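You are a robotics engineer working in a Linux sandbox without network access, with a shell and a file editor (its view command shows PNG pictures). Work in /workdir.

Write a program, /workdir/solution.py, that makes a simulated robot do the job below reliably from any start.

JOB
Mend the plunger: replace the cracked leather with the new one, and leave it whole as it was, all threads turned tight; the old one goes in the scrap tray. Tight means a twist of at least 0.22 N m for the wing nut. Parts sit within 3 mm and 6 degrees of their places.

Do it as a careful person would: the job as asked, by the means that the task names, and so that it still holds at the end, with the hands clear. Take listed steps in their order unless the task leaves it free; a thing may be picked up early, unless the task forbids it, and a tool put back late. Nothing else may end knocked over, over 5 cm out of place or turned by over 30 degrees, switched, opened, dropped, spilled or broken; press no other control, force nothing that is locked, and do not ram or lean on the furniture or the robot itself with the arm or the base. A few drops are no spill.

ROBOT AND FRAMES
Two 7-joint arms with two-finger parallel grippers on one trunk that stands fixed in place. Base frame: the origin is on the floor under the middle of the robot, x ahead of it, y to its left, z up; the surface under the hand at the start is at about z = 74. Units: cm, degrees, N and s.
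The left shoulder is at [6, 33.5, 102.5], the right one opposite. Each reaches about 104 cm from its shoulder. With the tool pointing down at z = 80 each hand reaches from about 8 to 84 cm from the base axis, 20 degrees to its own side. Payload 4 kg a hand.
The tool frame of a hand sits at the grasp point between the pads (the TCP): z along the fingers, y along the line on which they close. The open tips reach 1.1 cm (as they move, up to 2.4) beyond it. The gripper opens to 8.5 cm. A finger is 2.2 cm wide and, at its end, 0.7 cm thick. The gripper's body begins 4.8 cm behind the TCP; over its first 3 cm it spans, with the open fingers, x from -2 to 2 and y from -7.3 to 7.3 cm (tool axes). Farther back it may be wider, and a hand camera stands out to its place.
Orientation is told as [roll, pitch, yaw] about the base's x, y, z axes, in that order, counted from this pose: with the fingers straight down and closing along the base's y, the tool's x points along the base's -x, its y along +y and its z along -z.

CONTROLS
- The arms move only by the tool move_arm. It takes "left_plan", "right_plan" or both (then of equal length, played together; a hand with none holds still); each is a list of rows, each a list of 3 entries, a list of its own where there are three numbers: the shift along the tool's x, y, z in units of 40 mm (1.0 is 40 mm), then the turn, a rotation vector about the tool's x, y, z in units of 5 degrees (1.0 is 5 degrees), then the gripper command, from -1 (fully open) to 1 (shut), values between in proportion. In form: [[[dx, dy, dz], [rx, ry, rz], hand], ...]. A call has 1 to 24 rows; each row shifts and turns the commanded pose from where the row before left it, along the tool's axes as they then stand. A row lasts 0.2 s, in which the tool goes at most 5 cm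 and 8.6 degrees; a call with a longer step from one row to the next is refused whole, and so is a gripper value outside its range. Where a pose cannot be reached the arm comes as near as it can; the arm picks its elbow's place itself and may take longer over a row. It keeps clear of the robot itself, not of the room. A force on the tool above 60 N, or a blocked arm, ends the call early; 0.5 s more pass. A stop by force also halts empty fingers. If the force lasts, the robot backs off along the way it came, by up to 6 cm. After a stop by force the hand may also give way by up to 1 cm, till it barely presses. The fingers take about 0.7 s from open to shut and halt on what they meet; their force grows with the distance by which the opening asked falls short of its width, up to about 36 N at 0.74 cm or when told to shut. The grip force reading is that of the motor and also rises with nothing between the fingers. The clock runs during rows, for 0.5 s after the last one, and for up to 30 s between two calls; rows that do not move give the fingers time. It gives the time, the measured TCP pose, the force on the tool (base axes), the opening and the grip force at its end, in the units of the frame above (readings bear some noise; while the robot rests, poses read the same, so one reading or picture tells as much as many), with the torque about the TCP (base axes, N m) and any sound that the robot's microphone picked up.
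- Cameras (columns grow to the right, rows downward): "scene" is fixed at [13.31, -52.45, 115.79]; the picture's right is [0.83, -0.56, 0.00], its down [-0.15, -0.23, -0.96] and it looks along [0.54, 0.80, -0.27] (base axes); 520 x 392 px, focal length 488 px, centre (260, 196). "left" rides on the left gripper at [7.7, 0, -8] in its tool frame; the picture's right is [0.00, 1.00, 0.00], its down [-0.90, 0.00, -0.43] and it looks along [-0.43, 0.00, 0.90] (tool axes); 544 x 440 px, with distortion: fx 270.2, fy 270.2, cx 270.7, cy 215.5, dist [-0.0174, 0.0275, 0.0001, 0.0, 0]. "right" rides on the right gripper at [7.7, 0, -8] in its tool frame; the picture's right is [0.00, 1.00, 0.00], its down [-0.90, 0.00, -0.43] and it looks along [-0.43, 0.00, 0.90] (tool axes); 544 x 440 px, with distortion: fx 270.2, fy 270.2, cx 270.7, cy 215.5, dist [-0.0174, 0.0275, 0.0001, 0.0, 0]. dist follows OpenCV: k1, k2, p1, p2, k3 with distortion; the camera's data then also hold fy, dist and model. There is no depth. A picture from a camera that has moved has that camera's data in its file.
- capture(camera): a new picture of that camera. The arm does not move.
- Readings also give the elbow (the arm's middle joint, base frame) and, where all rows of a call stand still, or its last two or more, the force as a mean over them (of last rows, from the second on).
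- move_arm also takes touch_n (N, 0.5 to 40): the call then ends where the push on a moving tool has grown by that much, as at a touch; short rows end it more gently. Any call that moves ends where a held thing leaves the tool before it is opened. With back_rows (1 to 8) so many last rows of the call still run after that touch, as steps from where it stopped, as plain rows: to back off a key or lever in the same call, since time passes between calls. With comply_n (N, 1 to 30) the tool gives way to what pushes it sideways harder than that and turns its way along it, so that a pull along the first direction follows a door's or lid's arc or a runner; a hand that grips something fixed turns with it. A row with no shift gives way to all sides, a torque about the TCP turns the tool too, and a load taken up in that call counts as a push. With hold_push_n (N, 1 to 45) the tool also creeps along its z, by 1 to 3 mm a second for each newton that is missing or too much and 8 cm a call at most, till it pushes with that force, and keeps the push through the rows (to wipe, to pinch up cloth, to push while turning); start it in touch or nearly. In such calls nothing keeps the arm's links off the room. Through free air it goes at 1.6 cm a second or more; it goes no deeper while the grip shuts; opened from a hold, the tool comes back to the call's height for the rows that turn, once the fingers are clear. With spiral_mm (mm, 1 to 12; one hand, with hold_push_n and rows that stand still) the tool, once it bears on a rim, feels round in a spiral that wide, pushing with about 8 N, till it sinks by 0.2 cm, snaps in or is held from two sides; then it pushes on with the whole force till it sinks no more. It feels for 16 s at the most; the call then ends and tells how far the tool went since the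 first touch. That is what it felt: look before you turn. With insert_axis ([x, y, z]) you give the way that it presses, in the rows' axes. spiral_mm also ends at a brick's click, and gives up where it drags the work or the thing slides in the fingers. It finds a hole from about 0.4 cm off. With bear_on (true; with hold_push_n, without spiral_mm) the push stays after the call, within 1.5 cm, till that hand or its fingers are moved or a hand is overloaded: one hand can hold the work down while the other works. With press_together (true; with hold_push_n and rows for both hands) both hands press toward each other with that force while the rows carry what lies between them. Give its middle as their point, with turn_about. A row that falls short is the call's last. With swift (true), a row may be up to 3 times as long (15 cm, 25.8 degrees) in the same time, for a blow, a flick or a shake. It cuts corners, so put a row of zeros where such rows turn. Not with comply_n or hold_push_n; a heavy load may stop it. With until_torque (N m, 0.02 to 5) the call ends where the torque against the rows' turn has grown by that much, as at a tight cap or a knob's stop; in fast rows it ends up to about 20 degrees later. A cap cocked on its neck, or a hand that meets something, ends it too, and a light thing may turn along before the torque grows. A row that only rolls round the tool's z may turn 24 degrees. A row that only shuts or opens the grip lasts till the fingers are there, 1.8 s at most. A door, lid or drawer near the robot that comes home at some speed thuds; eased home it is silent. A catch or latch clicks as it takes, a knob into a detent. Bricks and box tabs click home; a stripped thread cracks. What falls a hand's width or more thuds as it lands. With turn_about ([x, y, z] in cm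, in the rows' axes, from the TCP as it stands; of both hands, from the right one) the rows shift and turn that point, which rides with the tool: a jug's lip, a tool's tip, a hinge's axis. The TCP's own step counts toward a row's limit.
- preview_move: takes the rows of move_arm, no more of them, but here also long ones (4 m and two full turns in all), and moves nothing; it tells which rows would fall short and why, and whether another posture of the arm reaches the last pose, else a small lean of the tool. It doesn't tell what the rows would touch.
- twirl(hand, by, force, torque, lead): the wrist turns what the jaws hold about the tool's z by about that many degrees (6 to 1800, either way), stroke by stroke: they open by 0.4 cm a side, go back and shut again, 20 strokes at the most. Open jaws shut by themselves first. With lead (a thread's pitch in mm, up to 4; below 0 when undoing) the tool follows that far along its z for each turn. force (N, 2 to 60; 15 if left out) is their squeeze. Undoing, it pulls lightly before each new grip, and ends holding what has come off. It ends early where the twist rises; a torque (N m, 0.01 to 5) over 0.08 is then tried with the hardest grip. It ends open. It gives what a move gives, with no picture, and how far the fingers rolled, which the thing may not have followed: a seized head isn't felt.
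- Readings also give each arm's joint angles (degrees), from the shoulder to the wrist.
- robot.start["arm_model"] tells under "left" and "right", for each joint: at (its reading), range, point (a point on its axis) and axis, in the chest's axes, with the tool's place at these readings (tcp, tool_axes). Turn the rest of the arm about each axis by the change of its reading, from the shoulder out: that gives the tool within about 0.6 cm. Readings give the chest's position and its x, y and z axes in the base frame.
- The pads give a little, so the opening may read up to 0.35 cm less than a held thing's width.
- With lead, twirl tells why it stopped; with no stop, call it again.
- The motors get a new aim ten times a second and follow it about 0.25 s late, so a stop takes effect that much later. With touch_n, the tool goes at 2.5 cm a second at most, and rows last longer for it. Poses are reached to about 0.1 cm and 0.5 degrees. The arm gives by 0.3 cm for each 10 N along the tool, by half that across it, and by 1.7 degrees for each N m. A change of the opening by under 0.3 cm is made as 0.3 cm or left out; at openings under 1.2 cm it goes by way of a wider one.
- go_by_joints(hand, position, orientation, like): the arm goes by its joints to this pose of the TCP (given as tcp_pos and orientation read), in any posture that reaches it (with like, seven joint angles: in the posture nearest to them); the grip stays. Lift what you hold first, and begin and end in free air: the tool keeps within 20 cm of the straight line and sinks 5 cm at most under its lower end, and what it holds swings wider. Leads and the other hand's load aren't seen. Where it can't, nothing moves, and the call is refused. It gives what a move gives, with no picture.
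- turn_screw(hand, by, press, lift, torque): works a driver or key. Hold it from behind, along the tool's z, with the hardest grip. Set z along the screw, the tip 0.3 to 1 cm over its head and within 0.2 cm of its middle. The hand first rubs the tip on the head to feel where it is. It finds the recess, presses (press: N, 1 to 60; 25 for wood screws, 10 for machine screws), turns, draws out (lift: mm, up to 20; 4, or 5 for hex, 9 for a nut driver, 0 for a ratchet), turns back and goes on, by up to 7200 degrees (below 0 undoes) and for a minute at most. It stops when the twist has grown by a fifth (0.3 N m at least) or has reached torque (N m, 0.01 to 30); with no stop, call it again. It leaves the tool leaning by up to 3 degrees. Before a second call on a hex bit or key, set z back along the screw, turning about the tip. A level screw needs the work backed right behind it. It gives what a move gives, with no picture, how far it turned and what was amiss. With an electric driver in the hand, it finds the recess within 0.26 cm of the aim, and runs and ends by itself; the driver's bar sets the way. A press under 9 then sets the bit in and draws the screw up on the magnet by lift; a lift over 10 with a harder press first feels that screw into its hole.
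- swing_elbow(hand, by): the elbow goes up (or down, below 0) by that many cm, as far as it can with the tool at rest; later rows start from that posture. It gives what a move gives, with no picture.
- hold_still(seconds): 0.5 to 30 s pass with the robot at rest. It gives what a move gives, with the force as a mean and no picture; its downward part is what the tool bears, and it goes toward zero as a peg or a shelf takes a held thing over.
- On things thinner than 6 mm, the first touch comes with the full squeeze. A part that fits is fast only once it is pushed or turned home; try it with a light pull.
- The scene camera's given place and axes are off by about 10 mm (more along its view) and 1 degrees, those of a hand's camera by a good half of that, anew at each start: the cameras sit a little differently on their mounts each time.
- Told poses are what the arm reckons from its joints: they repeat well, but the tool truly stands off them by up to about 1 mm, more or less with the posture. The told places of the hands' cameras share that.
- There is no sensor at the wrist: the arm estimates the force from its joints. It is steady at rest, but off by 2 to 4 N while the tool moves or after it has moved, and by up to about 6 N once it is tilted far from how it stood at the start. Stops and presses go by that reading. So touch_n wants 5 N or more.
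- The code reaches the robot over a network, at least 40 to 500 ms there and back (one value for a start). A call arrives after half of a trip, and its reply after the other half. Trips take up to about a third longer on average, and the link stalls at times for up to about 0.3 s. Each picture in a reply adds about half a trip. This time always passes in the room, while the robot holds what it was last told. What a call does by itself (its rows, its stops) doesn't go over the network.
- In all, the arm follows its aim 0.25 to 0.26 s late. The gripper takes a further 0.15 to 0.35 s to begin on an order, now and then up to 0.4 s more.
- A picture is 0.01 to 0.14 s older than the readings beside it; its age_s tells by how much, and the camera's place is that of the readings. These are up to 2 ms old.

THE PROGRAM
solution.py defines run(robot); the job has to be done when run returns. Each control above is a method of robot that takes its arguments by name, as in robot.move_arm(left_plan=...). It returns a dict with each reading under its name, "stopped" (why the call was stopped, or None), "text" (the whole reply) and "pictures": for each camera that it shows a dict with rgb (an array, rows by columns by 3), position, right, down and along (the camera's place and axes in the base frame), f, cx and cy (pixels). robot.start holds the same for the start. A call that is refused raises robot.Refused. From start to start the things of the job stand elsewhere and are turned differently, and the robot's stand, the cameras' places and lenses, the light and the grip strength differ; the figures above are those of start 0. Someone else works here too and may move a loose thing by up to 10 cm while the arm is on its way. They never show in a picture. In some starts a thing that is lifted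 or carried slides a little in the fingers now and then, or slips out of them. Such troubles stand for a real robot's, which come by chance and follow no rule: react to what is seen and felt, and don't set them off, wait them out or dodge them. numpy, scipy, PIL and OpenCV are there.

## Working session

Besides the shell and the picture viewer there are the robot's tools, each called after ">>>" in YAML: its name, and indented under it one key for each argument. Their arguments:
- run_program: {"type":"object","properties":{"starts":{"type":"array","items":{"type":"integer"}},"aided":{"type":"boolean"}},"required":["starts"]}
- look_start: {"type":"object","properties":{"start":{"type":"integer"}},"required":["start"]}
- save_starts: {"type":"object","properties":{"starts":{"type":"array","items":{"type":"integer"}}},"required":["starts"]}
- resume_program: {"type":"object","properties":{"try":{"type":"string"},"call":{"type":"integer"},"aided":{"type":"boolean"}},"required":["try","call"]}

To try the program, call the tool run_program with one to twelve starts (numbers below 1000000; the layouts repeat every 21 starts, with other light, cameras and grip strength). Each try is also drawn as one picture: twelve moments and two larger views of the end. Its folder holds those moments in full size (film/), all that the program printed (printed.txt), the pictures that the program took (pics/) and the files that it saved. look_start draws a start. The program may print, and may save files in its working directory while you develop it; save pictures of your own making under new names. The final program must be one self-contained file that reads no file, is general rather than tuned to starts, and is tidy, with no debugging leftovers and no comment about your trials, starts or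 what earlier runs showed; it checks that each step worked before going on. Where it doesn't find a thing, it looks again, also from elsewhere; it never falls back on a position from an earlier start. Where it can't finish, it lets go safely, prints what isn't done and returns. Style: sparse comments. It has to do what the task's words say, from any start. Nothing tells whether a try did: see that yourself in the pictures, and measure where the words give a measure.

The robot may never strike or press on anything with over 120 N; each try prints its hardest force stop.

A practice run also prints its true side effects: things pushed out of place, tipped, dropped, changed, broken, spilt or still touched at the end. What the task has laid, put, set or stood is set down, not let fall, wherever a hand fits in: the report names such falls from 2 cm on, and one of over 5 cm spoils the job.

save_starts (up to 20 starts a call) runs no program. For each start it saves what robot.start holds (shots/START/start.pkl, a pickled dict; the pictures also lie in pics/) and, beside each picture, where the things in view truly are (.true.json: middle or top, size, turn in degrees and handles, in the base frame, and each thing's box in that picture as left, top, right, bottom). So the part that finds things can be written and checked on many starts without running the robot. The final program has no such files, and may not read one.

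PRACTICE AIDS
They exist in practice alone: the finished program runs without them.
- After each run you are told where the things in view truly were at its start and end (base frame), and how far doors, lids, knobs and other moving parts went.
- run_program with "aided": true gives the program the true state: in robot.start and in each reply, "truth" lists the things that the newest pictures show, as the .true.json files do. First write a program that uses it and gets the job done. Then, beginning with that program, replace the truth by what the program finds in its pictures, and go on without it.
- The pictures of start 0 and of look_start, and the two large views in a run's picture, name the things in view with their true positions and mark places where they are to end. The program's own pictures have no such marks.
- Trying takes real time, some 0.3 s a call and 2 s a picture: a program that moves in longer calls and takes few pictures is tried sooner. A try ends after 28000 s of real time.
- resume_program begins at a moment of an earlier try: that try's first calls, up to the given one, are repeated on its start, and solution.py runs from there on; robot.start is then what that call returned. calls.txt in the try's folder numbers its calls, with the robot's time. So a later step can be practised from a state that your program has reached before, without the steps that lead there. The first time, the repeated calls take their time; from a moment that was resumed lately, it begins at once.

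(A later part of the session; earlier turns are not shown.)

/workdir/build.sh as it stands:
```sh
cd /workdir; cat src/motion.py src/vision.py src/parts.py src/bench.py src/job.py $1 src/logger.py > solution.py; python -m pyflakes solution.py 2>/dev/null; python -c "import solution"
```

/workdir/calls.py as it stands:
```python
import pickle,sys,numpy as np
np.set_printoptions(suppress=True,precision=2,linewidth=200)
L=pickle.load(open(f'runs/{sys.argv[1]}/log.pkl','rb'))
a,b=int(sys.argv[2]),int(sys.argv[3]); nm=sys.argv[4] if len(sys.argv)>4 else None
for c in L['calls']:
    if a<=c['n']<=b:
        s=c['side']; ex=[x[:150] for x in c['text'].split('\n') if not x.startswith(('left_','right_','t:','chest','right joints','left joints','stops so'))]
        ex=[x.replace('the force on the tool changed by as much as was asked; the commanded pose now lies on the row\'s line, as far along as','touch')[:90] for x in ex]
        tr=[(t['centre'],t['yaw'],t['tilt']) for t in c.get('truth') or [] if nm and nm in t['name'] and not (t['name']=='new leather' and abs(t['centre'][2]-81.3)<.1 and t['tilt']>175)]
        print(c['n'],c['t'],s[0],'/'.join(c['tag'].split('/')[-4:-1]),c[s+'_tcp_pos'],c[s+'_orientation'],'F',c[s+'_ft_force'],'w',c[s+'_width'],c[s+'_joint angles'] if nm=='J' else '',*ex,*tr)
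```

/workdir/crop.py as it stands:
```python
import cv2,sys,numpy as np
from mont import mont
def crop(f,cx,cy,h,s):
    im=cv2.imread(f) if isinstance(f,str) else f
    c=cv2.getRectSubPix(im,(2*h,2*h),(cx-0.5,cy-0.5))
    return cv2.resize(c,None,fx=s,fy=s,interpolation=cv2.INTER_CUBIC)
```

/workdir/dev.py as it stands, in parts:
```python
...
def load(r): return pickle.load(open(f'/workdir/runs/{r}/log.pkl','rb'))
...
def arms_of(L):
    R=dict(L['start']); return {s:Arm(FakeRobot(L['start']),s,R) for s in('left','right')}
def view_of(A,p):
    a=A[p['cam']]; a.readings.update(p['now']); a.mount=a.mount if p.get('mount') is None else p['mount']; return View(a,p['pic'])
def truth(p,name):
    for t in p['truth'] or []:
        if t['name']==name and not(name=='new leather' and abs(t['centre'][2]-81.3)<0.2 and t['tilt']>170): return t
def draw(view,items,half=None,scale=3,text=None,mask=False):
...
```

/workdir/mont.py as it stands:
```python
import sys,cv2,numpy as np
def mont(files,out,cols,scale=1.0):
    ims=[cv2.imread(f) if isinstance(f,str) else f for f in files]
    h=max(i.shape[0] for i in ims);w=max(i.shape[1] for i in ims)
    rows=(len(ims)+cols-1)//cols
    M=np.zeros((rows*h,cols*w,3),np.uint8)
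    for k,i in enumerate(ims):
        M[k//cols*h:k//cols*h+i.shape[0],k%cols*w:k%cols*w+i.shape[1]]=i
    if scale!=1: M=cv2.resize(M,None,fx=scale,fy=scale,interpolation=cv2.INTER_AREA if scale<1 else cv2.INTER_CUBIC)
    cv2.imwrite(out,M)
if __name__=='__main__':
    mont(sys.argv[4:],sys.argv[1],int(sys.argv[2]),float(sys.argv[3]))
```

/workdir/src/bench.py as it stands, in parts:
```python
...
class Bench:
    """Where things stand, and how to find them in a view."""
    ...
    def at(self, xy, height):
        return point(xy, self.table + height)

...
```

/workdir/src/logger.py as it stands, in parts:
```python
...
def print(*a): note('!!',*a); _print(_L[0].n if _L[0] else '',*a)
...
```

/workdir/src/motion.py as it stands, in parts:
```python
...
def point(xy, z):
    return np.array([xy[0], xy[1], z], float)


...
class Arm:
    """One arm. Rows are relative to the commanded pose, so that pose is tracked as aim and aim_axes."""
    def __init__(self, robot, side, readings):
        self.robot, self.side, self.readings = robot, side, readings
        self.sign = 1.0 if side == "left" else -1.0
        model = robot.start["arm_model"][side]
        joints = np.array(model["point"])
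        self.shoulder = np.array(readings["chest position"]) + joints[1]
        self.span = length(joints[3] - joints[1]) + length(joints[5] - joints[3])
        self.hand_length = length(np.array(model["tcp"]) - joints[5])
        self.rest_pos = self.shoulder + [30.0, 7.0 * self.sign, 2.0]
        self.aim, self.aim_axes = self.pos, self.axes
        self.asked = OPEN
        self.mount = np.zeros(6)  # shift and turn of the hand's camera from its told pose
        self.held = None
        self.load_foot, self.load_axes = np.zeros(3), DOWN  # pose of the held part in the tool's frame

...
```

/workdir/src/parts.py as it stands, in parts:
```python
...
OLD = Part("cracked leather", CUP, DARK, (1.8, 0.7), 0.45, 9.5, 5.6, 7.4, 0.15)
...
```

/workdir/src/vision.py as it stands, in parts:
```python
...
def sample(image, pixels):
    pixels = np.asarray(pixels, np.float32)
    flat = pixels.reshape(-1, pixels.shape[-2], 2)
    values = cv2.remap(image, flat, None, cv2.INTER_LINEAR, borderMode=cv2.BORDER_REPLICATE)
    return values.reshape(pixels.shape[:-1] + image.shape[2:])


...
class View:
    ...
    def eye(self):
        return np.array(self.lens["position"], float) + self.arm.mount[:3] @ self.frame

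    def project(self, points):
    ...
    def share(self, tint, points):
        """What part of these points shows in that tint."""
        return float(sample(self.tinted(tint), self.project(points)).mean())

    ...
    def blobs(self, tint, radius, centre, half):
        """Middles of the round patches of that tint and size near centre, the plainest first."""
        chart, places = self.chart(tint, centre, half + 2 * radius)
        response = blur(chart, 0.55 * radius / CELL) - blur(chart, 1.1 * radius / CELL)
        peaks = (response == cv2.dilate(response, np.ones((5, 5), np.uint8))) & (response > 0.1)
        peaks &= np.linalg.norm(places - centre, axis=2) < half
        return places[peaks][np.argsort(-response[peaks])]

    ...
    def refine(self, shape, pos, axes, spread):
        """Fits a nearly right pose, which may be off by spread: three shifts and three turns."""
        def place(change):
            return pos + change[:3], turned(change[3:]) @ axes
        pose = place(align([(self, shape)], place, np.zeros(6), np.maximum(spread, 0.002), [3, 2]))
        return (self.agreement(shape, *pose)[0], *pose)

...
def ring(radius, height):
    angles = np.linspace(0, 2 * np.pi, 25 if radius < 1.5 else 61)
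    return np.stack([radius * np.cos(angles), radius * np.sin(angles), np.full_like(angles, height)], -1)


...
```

```bash
cd /workdir && for r in 011 013 014 015 016; do echo "=== $r"; sed -n '/^def run/,$p' runs/${r}_start0/solution.py | head -40; cut -c1-170 runs/${r}_start0/printed.txt | head -36; done 2>/dev/null | head -260
```

```text
=== 011
def run(robot):
    a=Arm(robot,'right',1.0); N='wing nut'
    def s(tag):
        h=[x for x in a.last['text'].split('\n') if 'heard' in x]
        m0=a.rd('moment')[2]
        a.call('hold_still',seconds=1.0); l=a.last
        cy=Rot.from_matrix(a.cR@DOWN).as_euler('xyz',degrees=True)[2]
        print(tag,round(cy,1),round(a.rd('orientation')[2]-cy,1),m0,a.rd('moment')[2],a.rd('width'),T(l,N)[0][1],a.p,h or '')
    a.grip(gw(5.2)); a.roll(90); a.z(89.8); a.cap(); s('free'); a.grip(1); s('grip'); a.cap()
    for k in range(36):
        a.roll(5); s('')
        if k%12==11: a.cap()
free 68.8 0.3 -0.3 -0.3 5.24 70.0 [57.98  5.06 89.79] 
grip 68.8 0.3 -0.27 -0.27 1.81 70.0 [58.04  5.04 89.79] 
 63.8 0.4 -0.3 -0.32 1.76 70.0 [58.05  5.04 89.83] 
 58.8 0.4 -0.29 -0.35 1.73 70.0 [58.05  5.03 89.88] 
 53.8 0.3 -0.2 -0.27 1.73 67.0 [58.05  5.03 89.9 ] 
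 48.8 0.3 -0.03 -0.1 1.76 64.0 [58.06  5.05 89.91] 
 43.8 0.5 0.06 -0.04 1.76 61.0 [58.05  5.04 89.92] 
 38.8 0.3 0.05 -0.03 1.76 58.0 [58.09  5.02 89.94] 
 33.8 0.3 -0.05 -0.08 1.73 58.0 [58.09  5.01 89.97] 
 28.8 0.4 -0.1 -0.16 1.73 53.0 [58.08  5.01 89.97] 
 23.8 0.3 -0.07 -0.12 1.73 51.0 [58.09  5.01 89.99] 
 18.8 0.7 0.0 -0.13 1.73 48.0 [58.04  5.02 90.01] 
 13.8 0.4 0.18 0.08 1.73 44.0 [58.03  5.01 90.01] 
 8.8 1.3 -0.08 0.09 1.73 39.0 [58.    4.99 90.02] 
 3.8 6.3 -0.1 0.02 1.73 39.0 [58.    4.99 90.03] 
 -1.2 11.2 0.07 -0.06 1.73 39.0 [58.    4.98 90.03] 
 -6.2 16.2 0.07 -0.19 1.73 39.0 [57.99  4.98 90.04] 
 -11.2 20.8 0.15 0.13 1.67 38.0 [57.99  4.98 90.04] 
 -16.2 25.7 0.07 -0.09 1.67 38.0 [57.97  4.98 90.03] 
 -21.2 30.7 0.07 -0.12 1.67 38.0 [57.97  4.97 90.03] 
 -26.2 35.6 0.08 0.03 1.67 38.0 [57.95  4.97 90.04] 
 -31.2 40.5 -0.1 -0.13 1.67 38.0 [57.94  4.98 90.04] 
 -36.2 45.6 -0.02 0.05 1.67 38.0 [57.93  4.97 90.04] 
 -41.2 50.5 -0.03 -0.1 1.67 38.0 [57.92  4.97 90.04] 
 -46.2 55.3 0.01 -0.02 1.67 38.0 [57.93  4.97 90.03] 
 -51.2 60.3 -0.06 0.09 1.67 37.0 [57.92  4.97 90.04] 
 -56.2 65.2 -0.04 0.04 1.67 37.0 [57.91  4.97 90.03] 
 -61.2 70.0 -0.02 0.07 1.67 37.0 [57.9   4.97 90.04] 
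 -66.2 75.0 0.07 -0.01 1.67 37.0 [57.89  4.97 90.04] 
 -71.2 80.0 0.07 0.07 1.67 36.0 [57.88  4.97 90.04] 
 -76.2 84.9 -0.03 0.06 1.67 36.0 [57.87  4.97 90.04] 
 -81.2 89.6 0.01 -0.04 1.67 36.0 [57.85  4.97 90.04] 
 -86.2 94.5 -0.01 -0.03 1.67 36.0 [57.85  4.98 90.04] 
 -91.2 99.5 -0.02 -0.04 1.67 35.0 [57.83  4.97 90.04] 
 -96.2 104.5 -0.03 -0.04 1.67 35.0 [57.82  4.97 90.04] 
 -101.2 109.5 -0.04 -0.04 1.67 35.0 [57.82  4.98 90.04] 
=== 013
def run(robot):
    a=Arm(robot,'right',1.0); N='wing nut'
    def s(tag):
        h=[x for x in a.last['text'].split('\n') if 'heard' in x]
        l=a.last
        cy=Rot.from_matrix(a.cR@DOWN).as_euler('xyz',degrees=True)[2]
        print(round(cy,1),round((a.rd('orientation')[2]-cy+180)%360-180,1),float(a.rd('moment')[2]),float(a.rd('width')),float(a.rd('grasp_force')),T(l,N)[0][1],h or '')
    def step(d): a.rows([[[0,0,0],[0,0,d/5],a.g]]+[[[0,0,0],[0,0,0],a.g]]*3)
    a.roll(-45); s('')
    a.grip(gw(5.2)); a.roll(-90); 
    a.grip(gw(2.3)); a.z(89.8); a.roll(30)
    for k in range(34):
        step(2); s(2)
        if k%10==9: a.cap()
-156.2 0.4 -0.24 4.0 35.8 115.0 
-98.2 0.2 -0.08 2.35 0.1 115.0 
-100.2 0.4 -0.1 2.35 0.0 115.0 
-102.2 0.4 -0.07 2.35 0.0 115.0 
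-104.2 0.6 -0.15 2.35 0.0 115.0 
-106.2 0.4 -0.16 2.4 0.8 115.0 
-108.2 0.3 -0.13 2.4 0.1 113.0 
-110.2 0.7 -0.13 2.4 0.9 111.0 
-112.2 0.5 -0.18 2.4 0.9 109.0 
-114.2 0.4 -0.16 2.4 1.0 107.0 
-116.2 0.5 -0.15 2.4 0.8 105.0 
-118.2 0.6 -0.16 2.4 0.9 104.0 
-120.2 0.5 -0.16 2.4 1.5 102.0 
-122.2 0.5 -0.16 2.43 1.7 100.0 
-124.2 0.6 -0.25 2.43 1.5 98.0 
-126.2 0.4 -0.28 2.35 0.1 37.0 
-128.2 0.5 -0.21 2.35 0.0 37.0 
-130.2 0.4 -0.22 2.35 0.1 37.0 
-132.2 0.5 -0.18 2.35 0.0 37.0 
-134.2 0.3 -0.31 2.35 0.0 37.0 
-136.2 0.3 -0.37 2.35 0.1 37.0 
-138.2 0.3 -0.4 2.35 0.1 37.0 
-140.2 0.4 -0.41 2.35 0.0 37.0 
-142.2 0.4 -0.35 2.35 0.0 37.0 
-144.2 0.4 -0.3 2.35 0.1 37.0 
-146.2 0.5 -0.34 2.35 0.1 37.0 
-148.2 0.2 -0.28 2.35 0.1 37.0 
-150.2 0.5 -0.28 2.35 0.0 37.0 
-152.2 0.2 -0.3 2.35 0.0 37.0 
-154.2 0.4 -0.31 2.35 0.2 37.0 
-156.2 0.5 -0.25 2.35 0.1 37.0 
-158.2 0.5 -0.24 2.35 0.0 37.0 
-160.2 0.3 -0.29 2.35 0.2 37.0 
-162.2 0.5 -0.24 2.35 0.0 37.0 
-164.2 0.3 -0.3 2.35 0.1 37.0 
=== 014
def run(robot):
    a=Arm(robot,'right',1.0); N='wing nut'
    def s(tag):
        h=[x for x in a.last['text'].split('\n') if 'heard' in x]
        l=a.last
        cy=Rot.from_matrix(a.cR@DOWN).as_euler('xyz',degrees=True)[2]
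        print(round(cy,1),round((a.rd('orientation')[2]-cy+180)%360-180,1),float(a.rd('moment')[2]),float(a.rd('width')),float(a.rd('grasp_force')),T(l,N)[0][1],h or '')
    def step(d): a.rows([[[0,0,0],[0,0,d/5],a.g]]+[[[0,0,0],[0,0,0],a.g]]*3)
    pass
    a.grip(gw(5.2)); a.roll(-90); 
    a.grip(gw(2.3)); a.z(89.8); a.roll(30)
    for k in range(22):
        step(2); s(2)
        if k%10==9: a.cap()
-121.7 0.1 -0.16 2.27 0.1 -90.0 
-123.7 -0.1 -0.18 2.27 0.1 -90.0 
-125.7 -0.1 -0.15 2.27 0.0 -90.0 
-127.7 0.1 -0.13 2.27 0.0 -90.0 
-129.7 0.0 -0.11 2.32 0.9 -90.0 
-131.7 0.3 0.01 2.4 2.0 -90.0 
-133.7 0.4 0.01 2.4 3.1 -92.0 
-135.7 0.3 0.03 2.43 3.5 -94.0 
-137.7 0.1 -0.02 2.4 3.3 -96.0 
-139.7 0.3 0.08 2.43 3.8 -97.0 
-141.7 0.5 0.11 2.43 4.1 -99.0 
-143.7 0.6 0.18 2.43 3.6 -101.0 
-145.7 0.5 0.15 2.48 4.7 -103.0 
-147.7 0.5 0.14 2.48 5.0 -105.0 
-149.7 0.5 0.18 2.48 5.0 -106.0 
   STOP 80.8 [58.04  4.96 89.66] stopped in row 4 (right hand): the held thing left the tool; the commanded pose is now the measured one
-151.7 0.0 -0.25 2.43 0.1 -115.0 
-153.7 0.0 -0.23 2.43 0.0 -115.0 
-155.7 0.2 -0.29 2.43 0.2 -115.0 
-157.7 0.2 -0.28 2.57 0.1 -119.0 
-159.7 0.2 -0.19 2.35 1.7 -119.0 
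-161.7 0.7 0.05 2.43 3.5 -119.0 
-163.7 1.0 0.3 2.51 17.5 -119.0 
=== 015
def run(robot):
    a=Arm(robot,'right',1.0); N='wing nut'
    def s(tag): print(tag,a.p,a.rd('orientation')[2],a.rd('ft_force'),a.rd('moment')[2],a.rd('width'),T(a.last,N)[0])
    for d in [0.35,0.25,0.18,0.12]:
        a.at([58+d,5,91.5],25)
        a.z(90.0,touch_n=5,step=0.1); s(f'touch {d}')
        a.rows([[[0,0,0],[0,0,0],1]]*4,hold_push_n=5); s('push')
        if d>0.15: a.dz(0.5); s('up')
    a.roll(20,hold_push_n=5); s('turn')
    a.dz(0.4); s('pull'); a.dz(-0.4)
    a.roll(160,hold_push_n=5); s('turn')
    a.dz(0.4); s('pull')
    a.dz(-0.25); a.move([58,5,a.cp[2]])
    for k in range(13):
        a.grip(gw(5.2)); a.roll(-180); a.grip(1)
        a.roll(180,0.125,until_torque=0.25)
        if a.last['stopped']: s(f'turn {k}'); break
    for t in [0.2,0.3,0.3,0.4,0.5]:
        a.grip(gw(5.2)); s('open'); a.grip(1); s('grip')
        a.roll(12,step=1.5,until_torque=t); s(f'tight {t}')
touch 0.35 [58.33  4.96 91.05] 25.0 [ 0.  -0.4  3.5] -0.23 4.0 ([58.4, 5.0, 89.2], 115.0, 0)
push [58.33  4.97 91.05] 25.0 [ 0.2 -0.4  5.5] -0.23 4.0 ([58.4, 5.0, 89.2], 115.0, 0)
up [58.34  4.97 91.45] 25.0 [ 0.5 -0.4  2.1] -0.18 4.0 ([58.3, 5.0, 89.6], 115.0, 0)
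touch 0.25 [58.12  5.03 90.99] 25.1 [-1.7  0.4  2.4] -0.18 4.0 ([58.0, 5.0, 89.0], 114.0, 0)
push [58.12  5.03 90.99] 25.1 [-2.4  0.5  5.9] -0.17 4.0 ([58.0, 5.0, 89.0], 114.0, 0)
up [58.14  5.03 91.06] 25.1 [-1.6  0.   1.7] -0.18 4.0 ([58.0, 5.0, 89.1], 114.0, 0)
touch 0.18 [58.15  5.03 91.01] 25.0 [ 0.4 -0.5  3.1] -0.17 4.0 ([58.0, 5.0, 89.0], 114.0, 1)
push [58.15  5.03 91.  ] 25.0 [-0.3 -1.5  5.9] -0.17 4.0 ([58.0, 5.0, 89.0], 114.0, 1)
up [58.17  5.01 91.27] 25.1 [ 0.1 -0.9  2.1] -0.15 4.0 ([58.0, 5.0, 89.3], 114.0, 1)
touch 0.12 [58.09  4.99 90.98] 25.0 [ 0.7 -0.6  3.7] -0.15 4.0 ([58.0, 5.0, 89.0], 114.0, 1)
push [58.09  4.99 90.98] 25.0 [ 0.7 -0.8  5.4] -0.14 4.0 ([58.0, 5.0, 89.0], 114.0, 1)
turn [58.11  5.01 90.95] 4.9 [0.5 0.  2.6] -0.07 4.0 ([58.0, 5.0, 89.0], 94.0, 0)
pull [58.11  5.02 90.95] 4.9 [ 1.1  0.6 -5.5] -0.09 4.0 ([58.0, 5.0, 89.0], 94.0, 0)
turn [57.97  4.98 90.93] -155.4 [-3.  -2.7  3.6] -0.06 4.0 ([58.0, 5.0, 88.9], -66.0, 0)
pull [57.98  4.98 90.93] -155.4 [-1.8 -1.5 -1.7] -0.1 4.0 ([58.0, 5.0, 88.9], -66.0, 0)
   STOP 521.6 [57.99  5.06 90.19] stopped in row 4 (right hand): the torque grew by the amount asked; the commanded pose is now the measured one
turn 10 [57.99  5.06 90.19] -39.8 [ 0.5 -0.5  2. ] -0.14 4.0 ([58.0, 5.0, 88.3], -133.0, 0)
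open [57.99  5.06 90.19] -39.8 [ 0.1 -1.5  1.3] -0.12 5.24 ([58.0, 5.0, 88.3], -133.0, 0)
grip [57.99  5.06 90.21] -39.7 [ 0.1 -1.5  1.3] -0.11 4.0 ([58.0, 5.0, 88.3], -133.0, 0)
tight 0.2 [58.    5.07 90.21] -51.8 [-0.4 -1.9  1.6] -0.16 4.0 ([58.0, 5.0, 88.3], -145.0, 0)
open [58.    5.07 90.21] -51.8 [-0.7 -1.6  1.6] -0.19 5.24 ([58.0, 5.0, 88.3], -145.0, 0)
grip [58.    5.08 90.23] -51.8 [-0.8 -1.7  1.8] -0.16 4.0 ([58.0, 5.0, 88.3], -145.0, 0)
tight 0.3 [58.02  5.09 90.22] -63.7 [-0.6 -1.7  2.5] -0.26 4.0 ([58.0, 5.0, 88.3], -157.0, 0)
open [58.01  5.09 90.23] -63.7 [-0.8 -1.7  2.5] -0.28 5.24 ([58.0, 5.0, 88.3], -157.0, 0)
grip [58.01  5.09 90.24] -63.7 [-1.  -2.   4.8] -0.28 4.0 ([58.0, 5.0, 88.3], -157.0, 0)
tight 0.3 [58.03  5.09 90.24] -75.7 [2.6 1.2 1.9] -0.16 4.0 ([58.0, 5.0, 88.3], -169.0, 0)
open [57.98  5.04 90.2 ] -75.7 [ 1.  -1.5  1.7] -0.2 5.24 ([58.0, 5.0, 88.3], -169.0, 0)
grip [58.04  5.06 90.23] -75.7 [ 1.  -1.4  4.5] -0.22 4.0 ([58.0, 5.0, 88.3], -169.0, 0)
tight 0.4 [58.05  5.06 90.23] -87.8 [ 0.6 -1.   4.8] -0.22 4.0 ([58.0, 5.0, 88.3], 179.0, 0)
open [57.99  5.03 90.12] -87.8 [ 0.3 -0.9  2.5] -0.25 5.24 ([58.0, 5.0, 88.3], 179.0, 0)
grip [58.03  5.04 90.17] -87.8 [ 2.8 -1.4  2.5] -0.23 4.0 ([58.0, 5.0, 88.3], 178.0, 0)
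tight 0.5 [58.03  5.04 90.16] -99.8 [ 3.1 -1.6  2. ] -0.34 4.0 ([58.0, 5.0, 88.3], 166.0, 0)
=== 016
def run(robot):
    a=Arm(robot,'right',1.0); N='wing nut'
    def s(tag): print(tag,a.p,a.rd('orientation')[2],a.rd('moment')[2],a.rd('width'),T(a.last,N)[0][1],T(a.last,'nylon guide disc')[0])
    a.roll(24)
    for t in [0.3,0.3,0.3,0.3,0.35,0.4,0.5,0.6]:
        a.grip(gw(5.2)); a.grip(1); s('grip')
        a.roll(12,step=2,until_torque=t); s(f'tight {t}')
grip [58.07  5.05 90.2 ] -123.9 -0.06 4.0 142.0 ([58.0, 5.0, 86.6], -90.0, 0)
tight 0.3 [58.07  5.05 90.19] -135.7 0.0 4.0 130.0 ([58.0, 5.0, 86.6], -90.0, 0)
grip [58.06  5.02 90.24] -135.8 -0.1 4.0 130.0 ([58.0, 5.0, 86.6], -90.0, 0)
tight 0.3 [58.06  5.02 90.24] -147.9 -0.05 4.0 118.0 ([58.0, 5.0, 86.6], -90.0, 0)
grip [58.06  5.01 90.24] -148.0 -0.12 4.0 118.0 ([57.9, 5.0, 86.6], -90.0, 0)
tight 0.3 [58.06  5.01 90.24] -159.8 -0.21 4.0 106.0 ([57.9, 5.0, 86.6], -90.0, 0)
grip [58.    4.97 90.21] -159.8 -0.2 4.0 106.0 ([57.9, 5.0, 86.6], -90.0, 0)
tight 0.3 [57.99  4.98 90.21] -171.6 -0.31 4.0 95.0 ([57.9, 5.0, 86.6], -90.0, 0)
grip [57.99  4.98 90.23] -172.0 -0.17 4.0 94.0 ([57.9, 5.0, 86.6], -90.0, 0)
   STOP 579.7 [57.99  4.99 90.23] stopped in row 5 (right hand): the torque grew by the amount asked; th
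tight 0.35 [57.99  4.99 90.23] 179.5 -0.38 4.0 86.0 ([57.9, 5.0, 86.6], -90.0, 0)
grip [57.99  4.99 90.25] 179.6 -0.21 4.0 86.0 ([57.9, 5.0, 86.6], -90.0, 0)
   STOP 585.9 [57.99  5.   90.24] stopped in row 5 (right hand): the torque grew by the amount asked; th
tight 0.4 [57.99  5.   90.24] 171.1 -0.35 4.0 80.0 ([57.9, 5.0, 86.6], -90.0, 0)
grip [57.99  5.   90.24] 171.7 -0.21 4.0 80.0 ([57.9, 5.0, 86.6], -90.0, 0)
   STOP 591.9 [57.96  5.01 90.23] stopped in row 6 (right hand): the torque grew by the amount asked; th
tight 0.5 [57.96  5.01 90.23] 160.9 -0.37 4.0 74.0 ([57.9, 5.0, 86.6], -90.0, 0)
grip [57.96  5.01 90.24] 161.2 -0.28 4.0 74.0 ([57.9, 5.0, 86.6], -90.0, 0)
   STOP 597.5 [57.96  5.02 90.23] stopped in row 4 (right hand): the torque grew by the amount asked; th
tight 0.6 [57.96  5.02 90.23] 155.9 -0.25 4.0 70.0 ([57.9, 5.0, 86.6], -90.0, 0)
```

```bash
cd /workdir && cat > src/exp.py <<'E'

def run(robot):
    R=dict(robot.start); a=Arm(robot,'right',R)
    def T(): return [(t['centre'],t['yaw']) for t in R['truth'] if 'wing' in t['name']]
    def s(tag): print(tag,a.pos,R['right_orientation'],R['right_moment'],a.width,T(),[x for x in R['text'].split('\n') if not x.startswith(('left_','right_','chest','t:'))],R['t'])
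    s('start')
    for tq in (0.25,0.25,0.3,0.35,0.4,0.5):
        R.update(robot.twirl(hand='right',by=170 if tq==0.25 else 40,force=30,torque=tq,lead=1.25)); s(f'twirl {tq}')
E
sh build.sh src/exp.py
```

```text
(no output)
```

>>> resume_program:
  try: "022_start8"
  call: 316
  aided: true

```text
start 8: the program ran to its end; ended at 702 s after 6 calls; force stops 0; side effects: none; picture: runs/023_start8/film.png
truly, at the start (base frame, cm): new leather middle [68.0, -10.0, 81.3], turned -90.0 degrees; plunger spacer middle [68.0, -10.0, 82.8], turned -90.0 degrees; new leather middle [63.4, -22.3, 74.8], turned 84.0 degrees; plunger follower middle [68.0, -10.0, 85.0], turned -90.0 degrees; nylon guide disc middle [68.0, -10.0, 86.6], turned -90.0 degrees; wing nut middle [68.0, -10.0, 88.2], turned -90.0 degrees; cracked leather middle [68.0, -10.0, 84.3], turned -90.0 degrees; scrap top [69.0, 17.0, 74.4], turned -90.0 degrees
truly, at the end (base frame, cm): new leather middle [68.0, -10.0, 81.3], turned -90.0 degrees; plunger spacer middle [68.0, -10.0, 82.8], turned -90.0 degrees; new leather middle [68.0, -10.0, 84.3], turned 94.0 degrees; plunger follower middle [68.0, -10.0, 85.0], turned -90.0 degrees; nylon guide disc middle [68.0, -10.0, 86.6], turned -90.0 degrees; wing nut middle [68.0, -10.0, 88.2], turned -118.0 degrees; cracked leather middle [42.1, 4.9, 74.8], turned -88.0 degrees; scrap top [69.0, 17.0, 74.4], turned -90.0 degrees; plunger leaflet middle [87.8, -23.5, 87.3], turned -104.0 degrees; scrap tray middle [69.0, 17.0, 75.2], turned -90.0 degrees
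0 start [ 68.   -10.    90.12] [0.3, -0.2, -69.5] [0.14, -0.1, 0.13] 4.0 [([68.0, -10.0, 88.3], 31.0)] ["right joints allow a turn about the tool's z of: [280.0, -90.0]"] 623.0
1 twirl 0.25 [ 67.98 -10.    89.84] [0.0, -0.3, -119.6] [-0.05, 0.02, 0.26] 1.76 [([68.0, -10.0, 88.2], -92.0)] ['fingers rolled: 91.0', 'strokes: 2', 'stopped: the grip shut on nothing'] 643.2
2 twirl 0.25 [67.99 -9.98 89.9 ] [-0.2, -0.1, -124.4] [0.04, -0.25, 0.15] 2.69 [([68.0, -10.0, 88.2], -97.0)] ['fingers rolled: 2.0', 'strokes: 2', 'stopped: the twist at the wrist rose to the torque asked for'] 654.5
3 twirl 0.3 [ 68.   -10.    89.99] [-0.2, 0.0, -129.8] [0.02, -0.07, 0.15] 2.56 [([68.0, -10.0, 88.2], -102.0)] ['fingers rolled: 2.0', 'strokes: 2', 'stopped: the twist at the wrist rose to the torque asked for'] 666.2
4 twirl 0.35 [68.01 -9.97 90.11] [-0.1, 0.0, -135.1] [0.0, -0.06, 0.15] 2.53 [([68.0, -10.0, 88.2], -109.0)] ['fingers rolled: 2.0', 'strokes: 2', 'stopped: the twist at the wrist rose to the torque asked for'] 677.9
5 twirl 0.4 [68.02 -9.96 90.18] [0.0, 0.0, -139.5] [-0.03, -0.07, 0.08] 2.5 [([68.0, -10.0, 88.2], -113.0)] ['fingers rolled: 2.0', 'strokes: 2', 'stopped: the twist at the wrist rose to the torque asked for'] 690.2
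6 twirl 0.5 [68.   -9.97 90.25] [0.0, 0.0, -144.7] [0.28, -0.1, 0.12] 2.5 [([68.0, -10.0, 88.2], -118.0)] ['fingers rolled: 1.0', 'strokes: 2', 'stopped: the twist at the wrist rose to the torque asked for'] 702.0
```

```bash
cd /workdir && for s in 4 19; do echo == $s; grep -n "mount\|^.* rod \[" runs/022_start$s/notes.txt; sed -n '/put the cracked/,$p' runs/022_start$s/notes.txt; done; python calls.py 022_start4 356 385 cracked | cut -c1-200
```

```text
== 4
5:23 rod [58.01  5.05] [-0.42  0.39  0.39  0.04 -0.05 -0.6 ]
7:30 mount [-0.31  0.27  0.23 -0.43  0.3   0.19]
356 STEP put the cracked leather in the scrap tray 682.3
381 !! Setback: the cracked leather does not stay put.
405 !! Setback: the cracked leather does not stay put.
429 !! Setback: the cracked leather does not stay put.
453 !! Setback: the cracked leather does not stay put.
477 !! Setback: the cracked leather does not stay put.
477 !! Giving up, as it went wrong too often. Not done: put the cracked leather in the scrap tray.
== 19
5:25 rod [57.98  5.04] [ 0.36 -0.38 -1.27 -0.74  0.35 -0.86]
7:32 mount [-0.12  0.4   0.52 -0.26 -0.2  -0.47]
403 STEP put the cracked leather in the scrap tray 755.0
428 !! Setback: the cracked leather does not stay put.
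452 !! Setback: the cracked leather does not stay put.
476 !! Setback: the cracked leather does not stay put.
500 !! Setback: the cracked leather does not stay put.
514 grip cracked leather 0.56 0.56 [-0.04  0.   -0.05] [-0.05  0.   -0.03] -0.04
517 down cracked leather 0.05
521 !! The plunger is mended and the cracked leather is in the scrap tray.
357 686.8 r travel/rest/go [36.14, -40.63, 104.38] [0.1, -0.2, -34.9] F [0.3, 2.5, -0.6] w 8.52  ([36.0, 12.0, 74.8], -89.0, 0)
358 689.6 l view_from/travel/go [35.9, 11.99, 92.38] [0.3, -0.2, 0.2] F [-2.4, -1.8, -1.7] w 8.47  ([36.0, 12.0, 74.8], -89.0, 0)
360 691.0 l view_from/travel/go [35.92, 12.05, 92.45] [0.3, -0.2, -0.3] F [-2.3, -1.6, -0.6] w 8.47  ([36.0, 12.0, 74.8], -89.0, 0)
362 693.1 l pick/travel/go [35.89, 12.17, 80.07] [0.0, 0.2, -0.3] F [-0.6, -1.0, 1.0] w 7.4  ([36.0, 12.0, 74.8], -89.0, 0)
364 695.1 l view_from/travel/go [35.92, 12.17, 92.5] [-0.1, 0.1, -0.3] F [-2.1, -1.2, 1.3] w 8.47  ([36.0, 12.0, 74.8], -89.0, 0)
366 697.2 l pick/travel/go [35.89, 12.11, 80.07] [0.0, 0.2, -0.3] F [-3.3, -0.7, 1.5] w 7.4  ([36.0, 12.0, 74.8], -89.0, 0)
368 699.3 l view_from/travel/go [35.9, 12.08, 92.47] [-0.1, 0.1, 0.2] F [-0.3, -0.2, -0.6] w 8.47  ([36.0, 12.0, 74.8], -89.0, 0)
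370 701.4 l pick/travel/go [35.98, 12.06, 80.05] [0.3, -0.2, 0.2] F [-0.4, -0.4, 2.8] w 7.4  ([36.0, 12.0, 74.8], -89.0, 0)
372 703.4 l view_from/travel/go [35.9, 12.05, 92.52] [0.1, 0.1, 0.1] F [-1.8, 1.0, 2.9] w 8.47  ([36.0, 12.0, 74.8], -89.0, 0)
374 705.5 l pick/travel/go [35.9, 12.12, 80.12] [0.1, 0.1, 0.1] F [-0.5, -1.2, 0.4] w 7.4  ([36.0, 12.0, 74.8], -89.0, 0)
376 707.5 l view_from/travel/go [35.92, 12.07, 92.59] [0.0, 0.0, 0.2] F [-0.8, -2.1, 0.9] w 8.47  ([36.0, 12.0, 74.8], -89.0, 0)
378 709.6 l pick/travel/go [35.97, 12.09, 80.09] [0.1, 0.1, 0.1] F [-1.5, 0.5, 0.0] w 7.4  ([36.0, 12.0, 74.8], -89.0, 0)
380 711.6 l view_from/travel/go [35.95, 12.08, 92.56] [0.0, 0.0, -0.4] F [-2.3, -1.6, 2.6] w 8.47  ([36.0, 12.0, 74.8], -89.0, 0)
382 713.1 l view_from/travel/go [35.94, 12.08, 92.52] [0.1, 0.1, -0.3] F [-2.3, -1.6, 2.6] w 8.47  ([36.0, 12.0, 74.8], -89.0, 0)
384 714.5 l view_from/travel/go [35.94, 12.08, 92.53] [0.1, 0.1, 0.2] F [-2.1, -2.0, 1.3] w 8.47  ([36.0, 12.0, 74.8], -89.0, 0)
```

```bash
cd /workdir && cat > t1.py <<'E'
from dev import *
ims=[]
for r,ns in (('022_start4',(361,363)),('022_start19',(408,410))):
    L=load(r); A=arms_of(L)
    for p in L['pics']:
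        if p['n'] in ns or (r.endswith('19') and 405<p['n']<411):
            v=view_of(A,p); B=Bench(); c=np.array(truth(p,'cracked leather')['centre']); foot=point(c,74)
            bl=v.blobs(OLD.tint,OLD.patch[0]+0.9,B.at(c,0.7),12)
            fit=v.refine(OLD.shape,foot,np.eye(3),[1,1,0,0,0,0])
            px=v.project(fit[1]+ring(*OLD.patch))
            print(r,p['n'],bl[:2],fit[:2],v.share(OLD.tint,fit[1]+ring(*OLD.patch)),sample(v.clear,px).mean(),np.percentile(sample(v.looks,px),[10,50,90],axis=0).T)
            ims.append(draw(v,[(OLD.shape,fit[1],fit[2])],scale=1,mask=True))
mont(ims,'v/a.png',3)
E
python t1.py
```

```text
022_start4 361 [[36.35 12.35 74.7 ]] (np.float32(0.78789306), array([35.97, 12.07, 74.  ])) 0.9999359846115112 1.0 [[-0.94 -0.84 -0.69]
 [ 0.05  0.07  0.09]
 [-0.02  0.01  0.06]
 [ 3.46  6.13 12.51]]
022_start4 363 [[37.1  12.35 74.7 ]] (np.float32(0.7600578), array([36.11, 12.  , 74.  ])) 1.0 1.0 [[-1.12 -1.   -0.77]
 [ 0.05  0.08  0.09]
 [-0.01  0.01  0.05]
 [ 2.79  3.86 10.39]]
022_start19 406 [[32.35 -1.55 74.7 ]
 [20.35 -1.55 74.7 ]] (np.float32(0.70250815), array([31.93, -1.88, 74.  ])) 0.9831262826919556 1.0 [[-0.88 -0.78 -0.63]
 [ 0.05  0.08  0.1 ]
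 [-0.01  0.02  0.05]
 [ 2.35  3.87  6.92]]
022_start19 408 [[32.35 -1.55 74.7 ]
 [20.1  -1.55 74.7 ]] (np.float32(0.7212594), array([31.92, -1.87, 74.  ])) 0.9813172221183777 1.0 [[-0.93 -0.79 -0.61]
 [ 0.05  0.07  0.09]
 [-0.02  0.02  0.05]
 [ 2.35  3.92  7.12]]
022_start19 410 [[33.1  -1.55 74.7 ]] (np.float32(0.6553114), array([32.1 , -1.93, 74.  ])) 0.9887295365333557 1.0 [[-1.06 -0.97 -0.74]
 [ 0.05  0.08  0.11]
 [-0.02  0.02  0.07]
 [ 2.27  3.03  4.87]]
```

View /workdir/v/a.png

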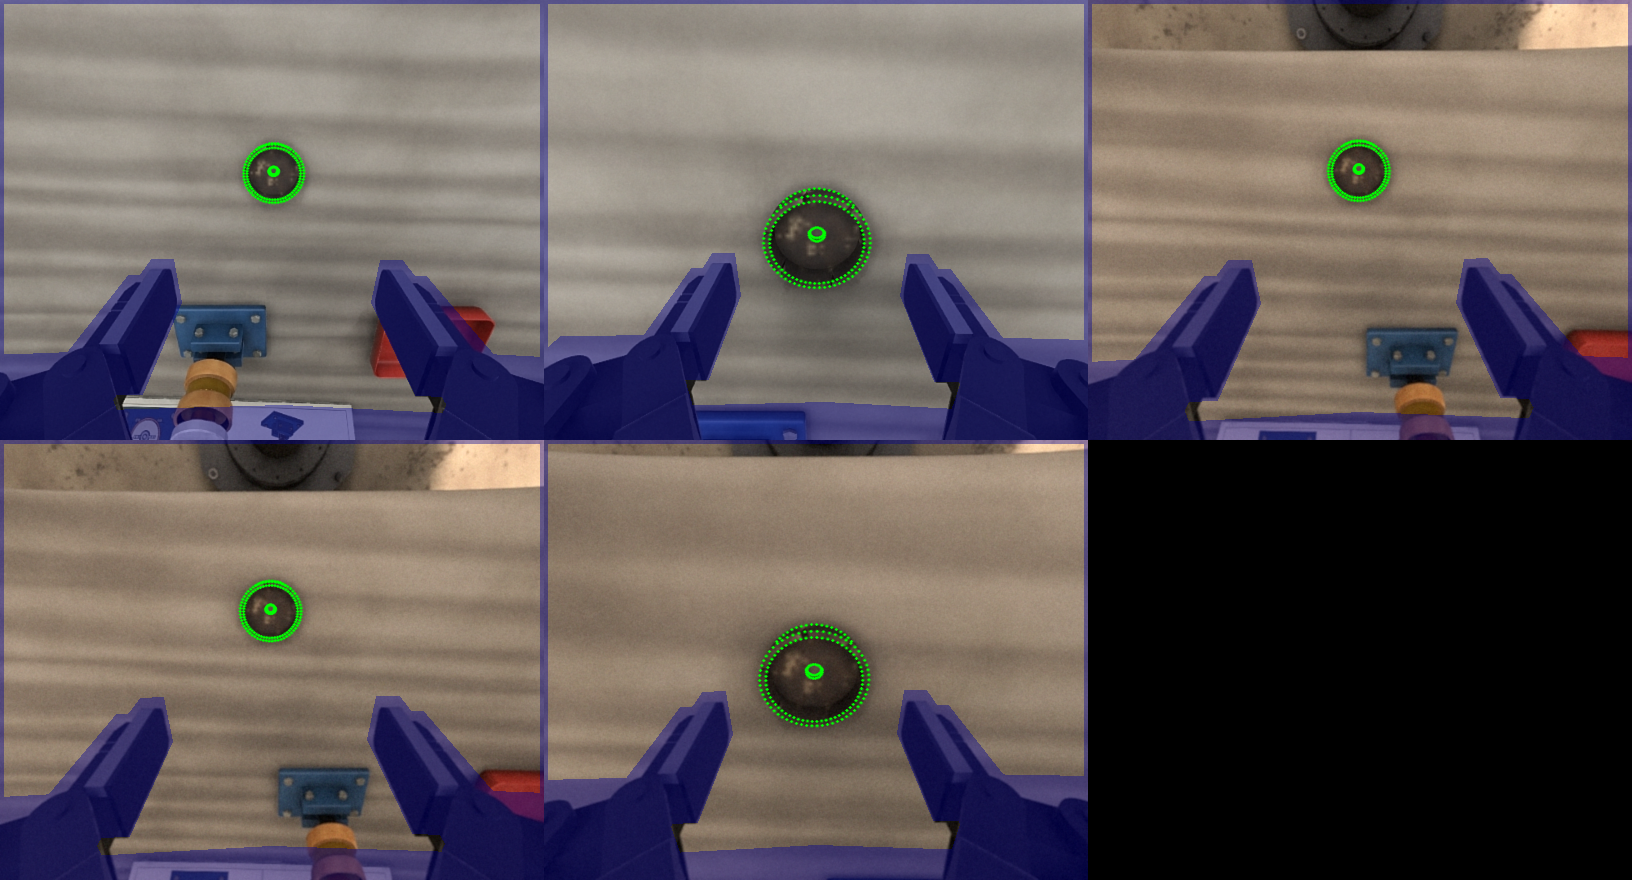

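```bash
cd /workdir && cat > slips.py <<'E'
import pickle,sys,numpy as np,glob
for r in sys.argv[1:]:
    L=pickle.load(open(f'{r}/log.pkl','rb')); C=L['calls']
    for i,c in enumerate(C):
        s=c['side']
        if ('left the tool' in (c['stopped'] or '') or (i and C[i-1][s+'_width']>1 and c[s+'_width']<0.3 and 'feel_table' not in c['tag'])) and 'tighten' not in c['tag']:
            def poses(k): return {t['name']+str(j if t['name']=='new leather' and t['tilt']>170 and abs(t['centre'][2]-81.3)<.2 else ''):(t['centre'],t.get('tilt')) for j,t in enumerate(C[min(k,len(C)-1)].get('truth') or []) if 'centre' in t}
            a,b=poses(i-1),poses(i+4)
            near=min(a,key=lambda n:np.linalg.norm(np.array(a[n][0])-C[i-1][s+'_tcp_pos'])) if a else None
            print(r[5:],c['n'],'/'.join(c['tag'].split('/')[2:-1]),C[i-1][s+'_tcp_pos'],'->',c[s+'_tcp_pos'],near,b.get(near),(c['stopped'] or '')[:18])
E
python slips.py runs/017* runs/018* runs/021* runs/022* 2>&1 | grep -v Trace; cat runs/022_start12/notes.txt | sed -n '/fit the new/,$p'
```

```text
018_start9 198  [63.04, 5.07, 89.72] -> [63.02, 5.05, 89.8] wing nut ([63.0, 5.0, 88.2], 0) stopped in row 4 (
021_start0 132 remove/park/travel/go [58.01, 5.02, 92.56] -> [39.82, 2.84, 92.55] nylon guide disc ([46.4, 3.2, 74.4], 0) stopped in row 6 (
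021_start0 225 fit/slip_on/travel/rise/go [33.94, 1.93, 77.72] -> [33.98, 1.89, 92.01] plunger follower ([33.8, 1.5, 75.1], 0) stopped in row 5 (
021_start0 238 fit/slip_on/travel/rise/go [33.84, 1.47, 77.75] -> [33.84, 1.37, 86.74] plunger follower ([34.1, 1.7, 75.1], 0) stopped in row 4 (
022_start10 168 remove/park/travel/go [68.03, -4.92, 92.38] -> [60.24, -0.98, 92.53] plunger follower ([61.0, -1.8, 75.1], 0) stopped in row 14 
022_start12 293 fit/slip_on/travel/go [34.06, -8.03, 92.6] -> [46.2, -6.43, 92.44] nylon guide disc ([43.4, -10.9, 75.3], 159) stopped in row 4 (
022_start15 165 remove/park/travel/go [44.47, 1.81, 92.66] -> [42.28, 2.96, 92.66] plunger follower ([42.1, 1.6, 75.1], 0) stopped in row 5 (
022_start17 143 remove/park/set_down/lower/feel [38.97, -2.96, 78.96] -> [38.99, -3.01, 78.02] nylon guide disc ([39.0, -2.7, 74.4], 0) stopped in row 5 (
022_start4 167 remove/park/travel/go [44.53, 11.85, 92.54] -> [39.99, 14.11, 92.61] plunger follower ([46.3, 10.6, 75.1], 0) stopped in row 9 (
022_start7 257 start_nut/slip_on/travel/go [42.8, -10.0, 92.62] -> [50.02, -10.05, 92.57] wing nut ([44.2, -6.9, 74.7], 101) stopped in row 10 
022_start7 279 start_nut/take/pick/clamp/jaws [43.41, -6.07, 76.76] -> [43.44, -6.06, 76.81] wing nut ([45.3, -7.9, 74.7], 101) 
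187 STEP fit the new leather 335.7
205 grip new leather -0.03 0.18 [-0.56 -0.06  0.13] [-0.32  0.02 -0.19] 24.23
207 seat new leather 0.82
209 seat after spiral new leather 0.79
214 on rod new leather None
214 !! Setback: the new leather is not on its seat.
218 on rod new leather None
232 grip new leather 0.79 0.79 [-0.02 -0.02 -0.03] [-0.03 -0.   -0.02] 0.2
232 bare 1.0
234 down new leather 0.03
253 grip new leather 0.78 0.78 [-0.06  0.03 -0.01] [-0.05  0.   -0.03] -0.15
255 seat new leather 0.05
258 on rod new leather (array([ 0.  ,  0.03, -0.07]), 0)
258 STEP fit the follower 457.3
275 grip follower 0.8 0.8 [-0.06  0.04 -0.01] [-0.05  0.   -0.03] -0.92
277 seat follower 0.05
282 on rod follower (array([-0.  , -0.02, -0.06]), 0)
282 STEP fit the guide disc 496.0
293 !! Setback: the guide disc slipped out of the fingers.
319 grip guide disc 0.52 0.9 [ 0.07  0.   -0.77] [-0.18 -0.02 -0.46] -24.0
319 !! Setback: the guide disc has slid in the fingers.
322 grip guide disc 0.95 0.95 [ 0.24 -0.   -0.26] [ 0.01 -0.02  0.01] -1.39
322 bare 0.2
324 grip guide disc 0.94 0.95 [ 0.22  0.01 -0.27] [-0.   -0.02 -0.  ] -1.35
324 bare 0.21
326 grip guide disc 0.93 0.94 [ 0.18  0.02 -0.27] [-0.03 -0.02 -0.02] -1.34
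326 bare 0.2
328 grip guide disc 0.82 0.88 [ 0.21  0.04 -0.23] [ 0.01 -0.02  0.01] -0.89
328 bare 0.21
330 grip guide disc 0.79 0.82 [ 0.14  0.04 -0.2 ] [-0.02 -0.01 -0.01] -1.36
330 bare 0.19
332 grip guide disc 0.76 0.66 [ 0.14  0.04 -0.18] [-0.01 -0.01 -0.01] -1.2
332 bare 0.2
332 !! Giving up, as there is no free place on the table. Not done: fit the guide disc, start the wing nut, tighten the wing nut, put the cracked leather in the scrap tray.
334 grip guide disc 0.76 0.96 [ 0.29  0.1  -0.31] [ 0.03 -0.02 -0.  ] -0.21
334 bare 0.2
336 grip guide disc 0.8 0.83 [ 0.15  0.06 -0.14] [ 0.02 -0.01  0.02] 0.79
336 bare 0.22
338 grip guide disc 0.77 0.81 [ 0.07  0.07 -0.09] [-0.01 -0.01 -0.  ] -0.19
338 bare 0.19
340 grip guide disc 0.77 0.75 [ 0.09  0.11 -0.16] [-0.03 -0.01 -0.01] -0.25
340 bare 0.33
342 grip guide disc 0.71 0.71 [ 0.05  0.08 -0.05] [-0.   -0.    0.01] -0.38
342 bare 0.2
344 grip guide disc 0.68 0.68 [ 0.04  0.08 -0.04] [ 0.   -0.    0.01] -0.24
344 bare 0.21
344 !! The hands could not be brought to rest.
```

```bash
cd /workdir && python calls.py 022_start12 198 222 "new leather" | cut -c1-220; python - <<'E'
from dev import *
L=load('022_start12'); ims=[]
for p in L['pics']:
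    if p['n'] in (205,212,253,299,301,303,319,322): 
        im=np.ascontiguousarray(p['pic']['rgb'][:,:,::-1]); cv2.putText(im,str(p['n']),(3,15),0,0.6,(0,0,255)); ims.append(im)
print([p['n'] for p in L['pics'] if 290<p['n']<320])
L=load('022_start7')
print([p['n'] for p in L['pics'] if 255<p['n']<290])
for p in L['pics']:
    if p['n'] in (260,261,262,263,264,265,266,267,268,269,270,271,272,273): 
        im=np.ascontiguousarray(p['pic']['rgb'][:,:,::-1]); cv2.putText(im,str(p['n']),(3,15),0,0.6,(0,0,255)); ims.append(im)
mont(ims[:9],'v/a.png',3)
print(L['start']['arm_model']['right']['range'])
E
grep -h " grip " runs/02[12]*/notes.txt | awk '{a=$0; n=split($0,f,"["); split(f[1],g," "); m=length(g); if (g[m]-g[m-1]>0.05 || g[m]<0.45) print a}'
```

```text
198 349.9 r pick/settle/go [62.57, -15.16, 76.11] [0.3, -0.1, -124.0] F [0.4, -0.3, 2.0] w 7.25  ([62.5, -15.2, 74.8], 151.0, 0)
199 350.8 r pick/settle/go [62.57, -15.16, 76.12] [0.3, -0.1, -124.0] F [0.3, -0.3, 1.9] w 7.25  ([62.5, -15.2, 74.8], 151.0, 0)
200 351.7 r pick/settle/go [62.42, -15.05, 76.23] [0.3, -0.1, -124.0] F [0.7, -1.2, 1.6] w 7.25  ([62.5, -15.2, 74.8], 151.0, 0)
201 353.8 r pick/clamp/jaws [62.47, -15.08, 76.34] [0.3, 0.0, -124.0] F [0.7, -1.2, 4.4] w 5.07  ([62.4, -15.1, 74.8], 151.0, 0)
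202 355.5 r travel/rise/go [62.45, -15.12, 92.66] [0.3, 0.0, -124.0] F [1.2, -1.1, 0.7] w 5.07  ([62.4, -15.2, 91.1], 151.0, 0)
203 359.5 r slip_on/travel/go [57.92, -4.99, 92.51] [0.3, -0.1, 0.1] F [-0.6, -1.2, 1.4] w 5.33  ([58.0, -4.8, 94.8], -79.0, 15)
204 360.4 r slip_on/travel/go [57.95, -4.97, 91.05] [0.4, -0.2, 0.0] F [-0.4, -0.6, 3.4] w 5.33  ([58.1, -4.8, 93.4], -80.0, 16)
206 361.5 r slip_on/settle/go [57.95, -4.96, 90.94] [0.4, -0.2, 0.0] F [0.0, -0.4, 3.4] w 5.33  ([58.1, -4.8, 93.3], -80.0, 16)
207 366.0 r slip_on/lower/feel [57.9, -4.88, 86.66] [0.4, -0.1, 0.0] F [2.3, 0.5, 4.3] w 5.37  stopped in row 20 (right hand): touch  ([58.0, -4.7, 89.1], -79.0, 17)
208 383.2 r attempt/fit/slip_on [58.24, -4.68, 86.63] [0.6, -0.3, -1.8] F [-0.5, -0.9, 11.2] w 5.4  the right tool went since the first touch: [0.33, 0.2, 0.0] ([58.3, -4.5, 89.1], -82.0, 17)
209 384.5 r slip_on/lower/feel [58.22, -4.63, 86.63] [0.3, -0.2, -1.8] F [-0.6, 0.1, 1.8] w 5.4  stopped in row 4 (right hand): touch t ([58.3, -4.5, 89.1], -82.0, 16)
210 385.6 r attempt/fit/jaws [58.1, -4.65, 86.54] [0.6, 0.2, -1.8] F [-0.7, 0.1, 2.2] w 7.25  ([58.6, -4.0, 88.5], -75.0, 34)
211 386.8 r over_rod/travel/go [57.9, -4.93, 92.59] [-0.3, 0.3, 0.0] F [-0.1, -0.3, 0.7] w 8.51  ([65.6, 5.6, 76.0], 129.0, 30)
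213 389.4 r fit/over_rod/go [57.88, -4.86, 92.42] [-0.5, 0.0, -71.1] F [0.4, -0.9, 2.5] w 8.51  ([66.3, 6.5, 74.8], 116.0, 0)
215 392.1 r over_rod/travel/go [57.94, -4.87, 92.49] [-0.2, 0.2, 0.1] F [-0.4, -0.2, 2.2] w 8.51  ([66.3, 6.5, 74.8], 116.0, 0)
217 394.8 r fit/over_rod/go [57.91, -4.88, 92.54] [-0.3, -0.2, -71.0] F [-0.3, 0.5, 1.8] w 8.51  ([66.3, 6.5, 74.8], 116.0, 0)
219 397.4 r view_from/travel/go [57.96, -4.89, 92.58] [-0.1, 0.1, 0.0] F [-0.4, -0.9, 1.9] w 8.51  ([66.3, 6.5, 74.8], 116.0, 0)
221 400.9 r travel/rest/go [35.99, -40.56, 104.65] [-0.4, -0.1, -34.9] F [0.5, 0.9, 1.3] w 8.51  ([66.3, 6.5, 74.8], 116.0, 0)
222 404.5 l pick/travel/go [66.19, 6.4, 92.57] [0.2, 0.2, -0.1] F [0.9, -1.1, 1.0] w 7.22  ([66.3, 6.5, 74.8], 116.0, 0)
[296, 299, 302, 305, 319]
[260, 262, 265, 268, 270, 273, 282, 284, 286, 288]
[[-175.0, 175.0], [-126.0, 126.0], [-175.0, 175.0], [2.0, 145.0], [-175.0, 175.0], [-117.0, 117.0], [-175.0, 175.0]]
129 grip wing nut 0.5 0.56 [-0.01  0.01 -0.08] [-0.04  0.   -0.03] -0.04
205 grip new leather -0.03 0.18 [-0.56 -0.06  0.13] [-0.32  0.02 -0.19] 24.23
319 grip guide disc 0.52 0.9 [ 0.07  0.   -0.77] [-0.18 -0.02 -0.46] -24.0
328 grip guide disc 0.82 0.88 [ 0.21  0.04 -0.23] [ 0.01 -0.02  0.01] -0.89
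334 grip guide disc 0.76 0.96 [ 0.29  0.1  -0.31] [ 0.03 -0.02 -0.  ] -0.21
125 grip wing nut 0.38 0.44 [0.03 0.01 0.  ] [0.02 0.   0.01] -0.51
126 grip wing nut 0.49 0.55 [-0.02 -0.01 -0.04] [-0.03 -0.   -0.02] -0.34
185 grip cracked leather 0.51 0.69 [ 0.09 -0.03  0.11] [0.11 0.   0.08] -0.03
119 grip wing nut 0.17 0.5 [ 0.01 -0.01  0.46] [0.23 0.02 0.17] -0.83
```

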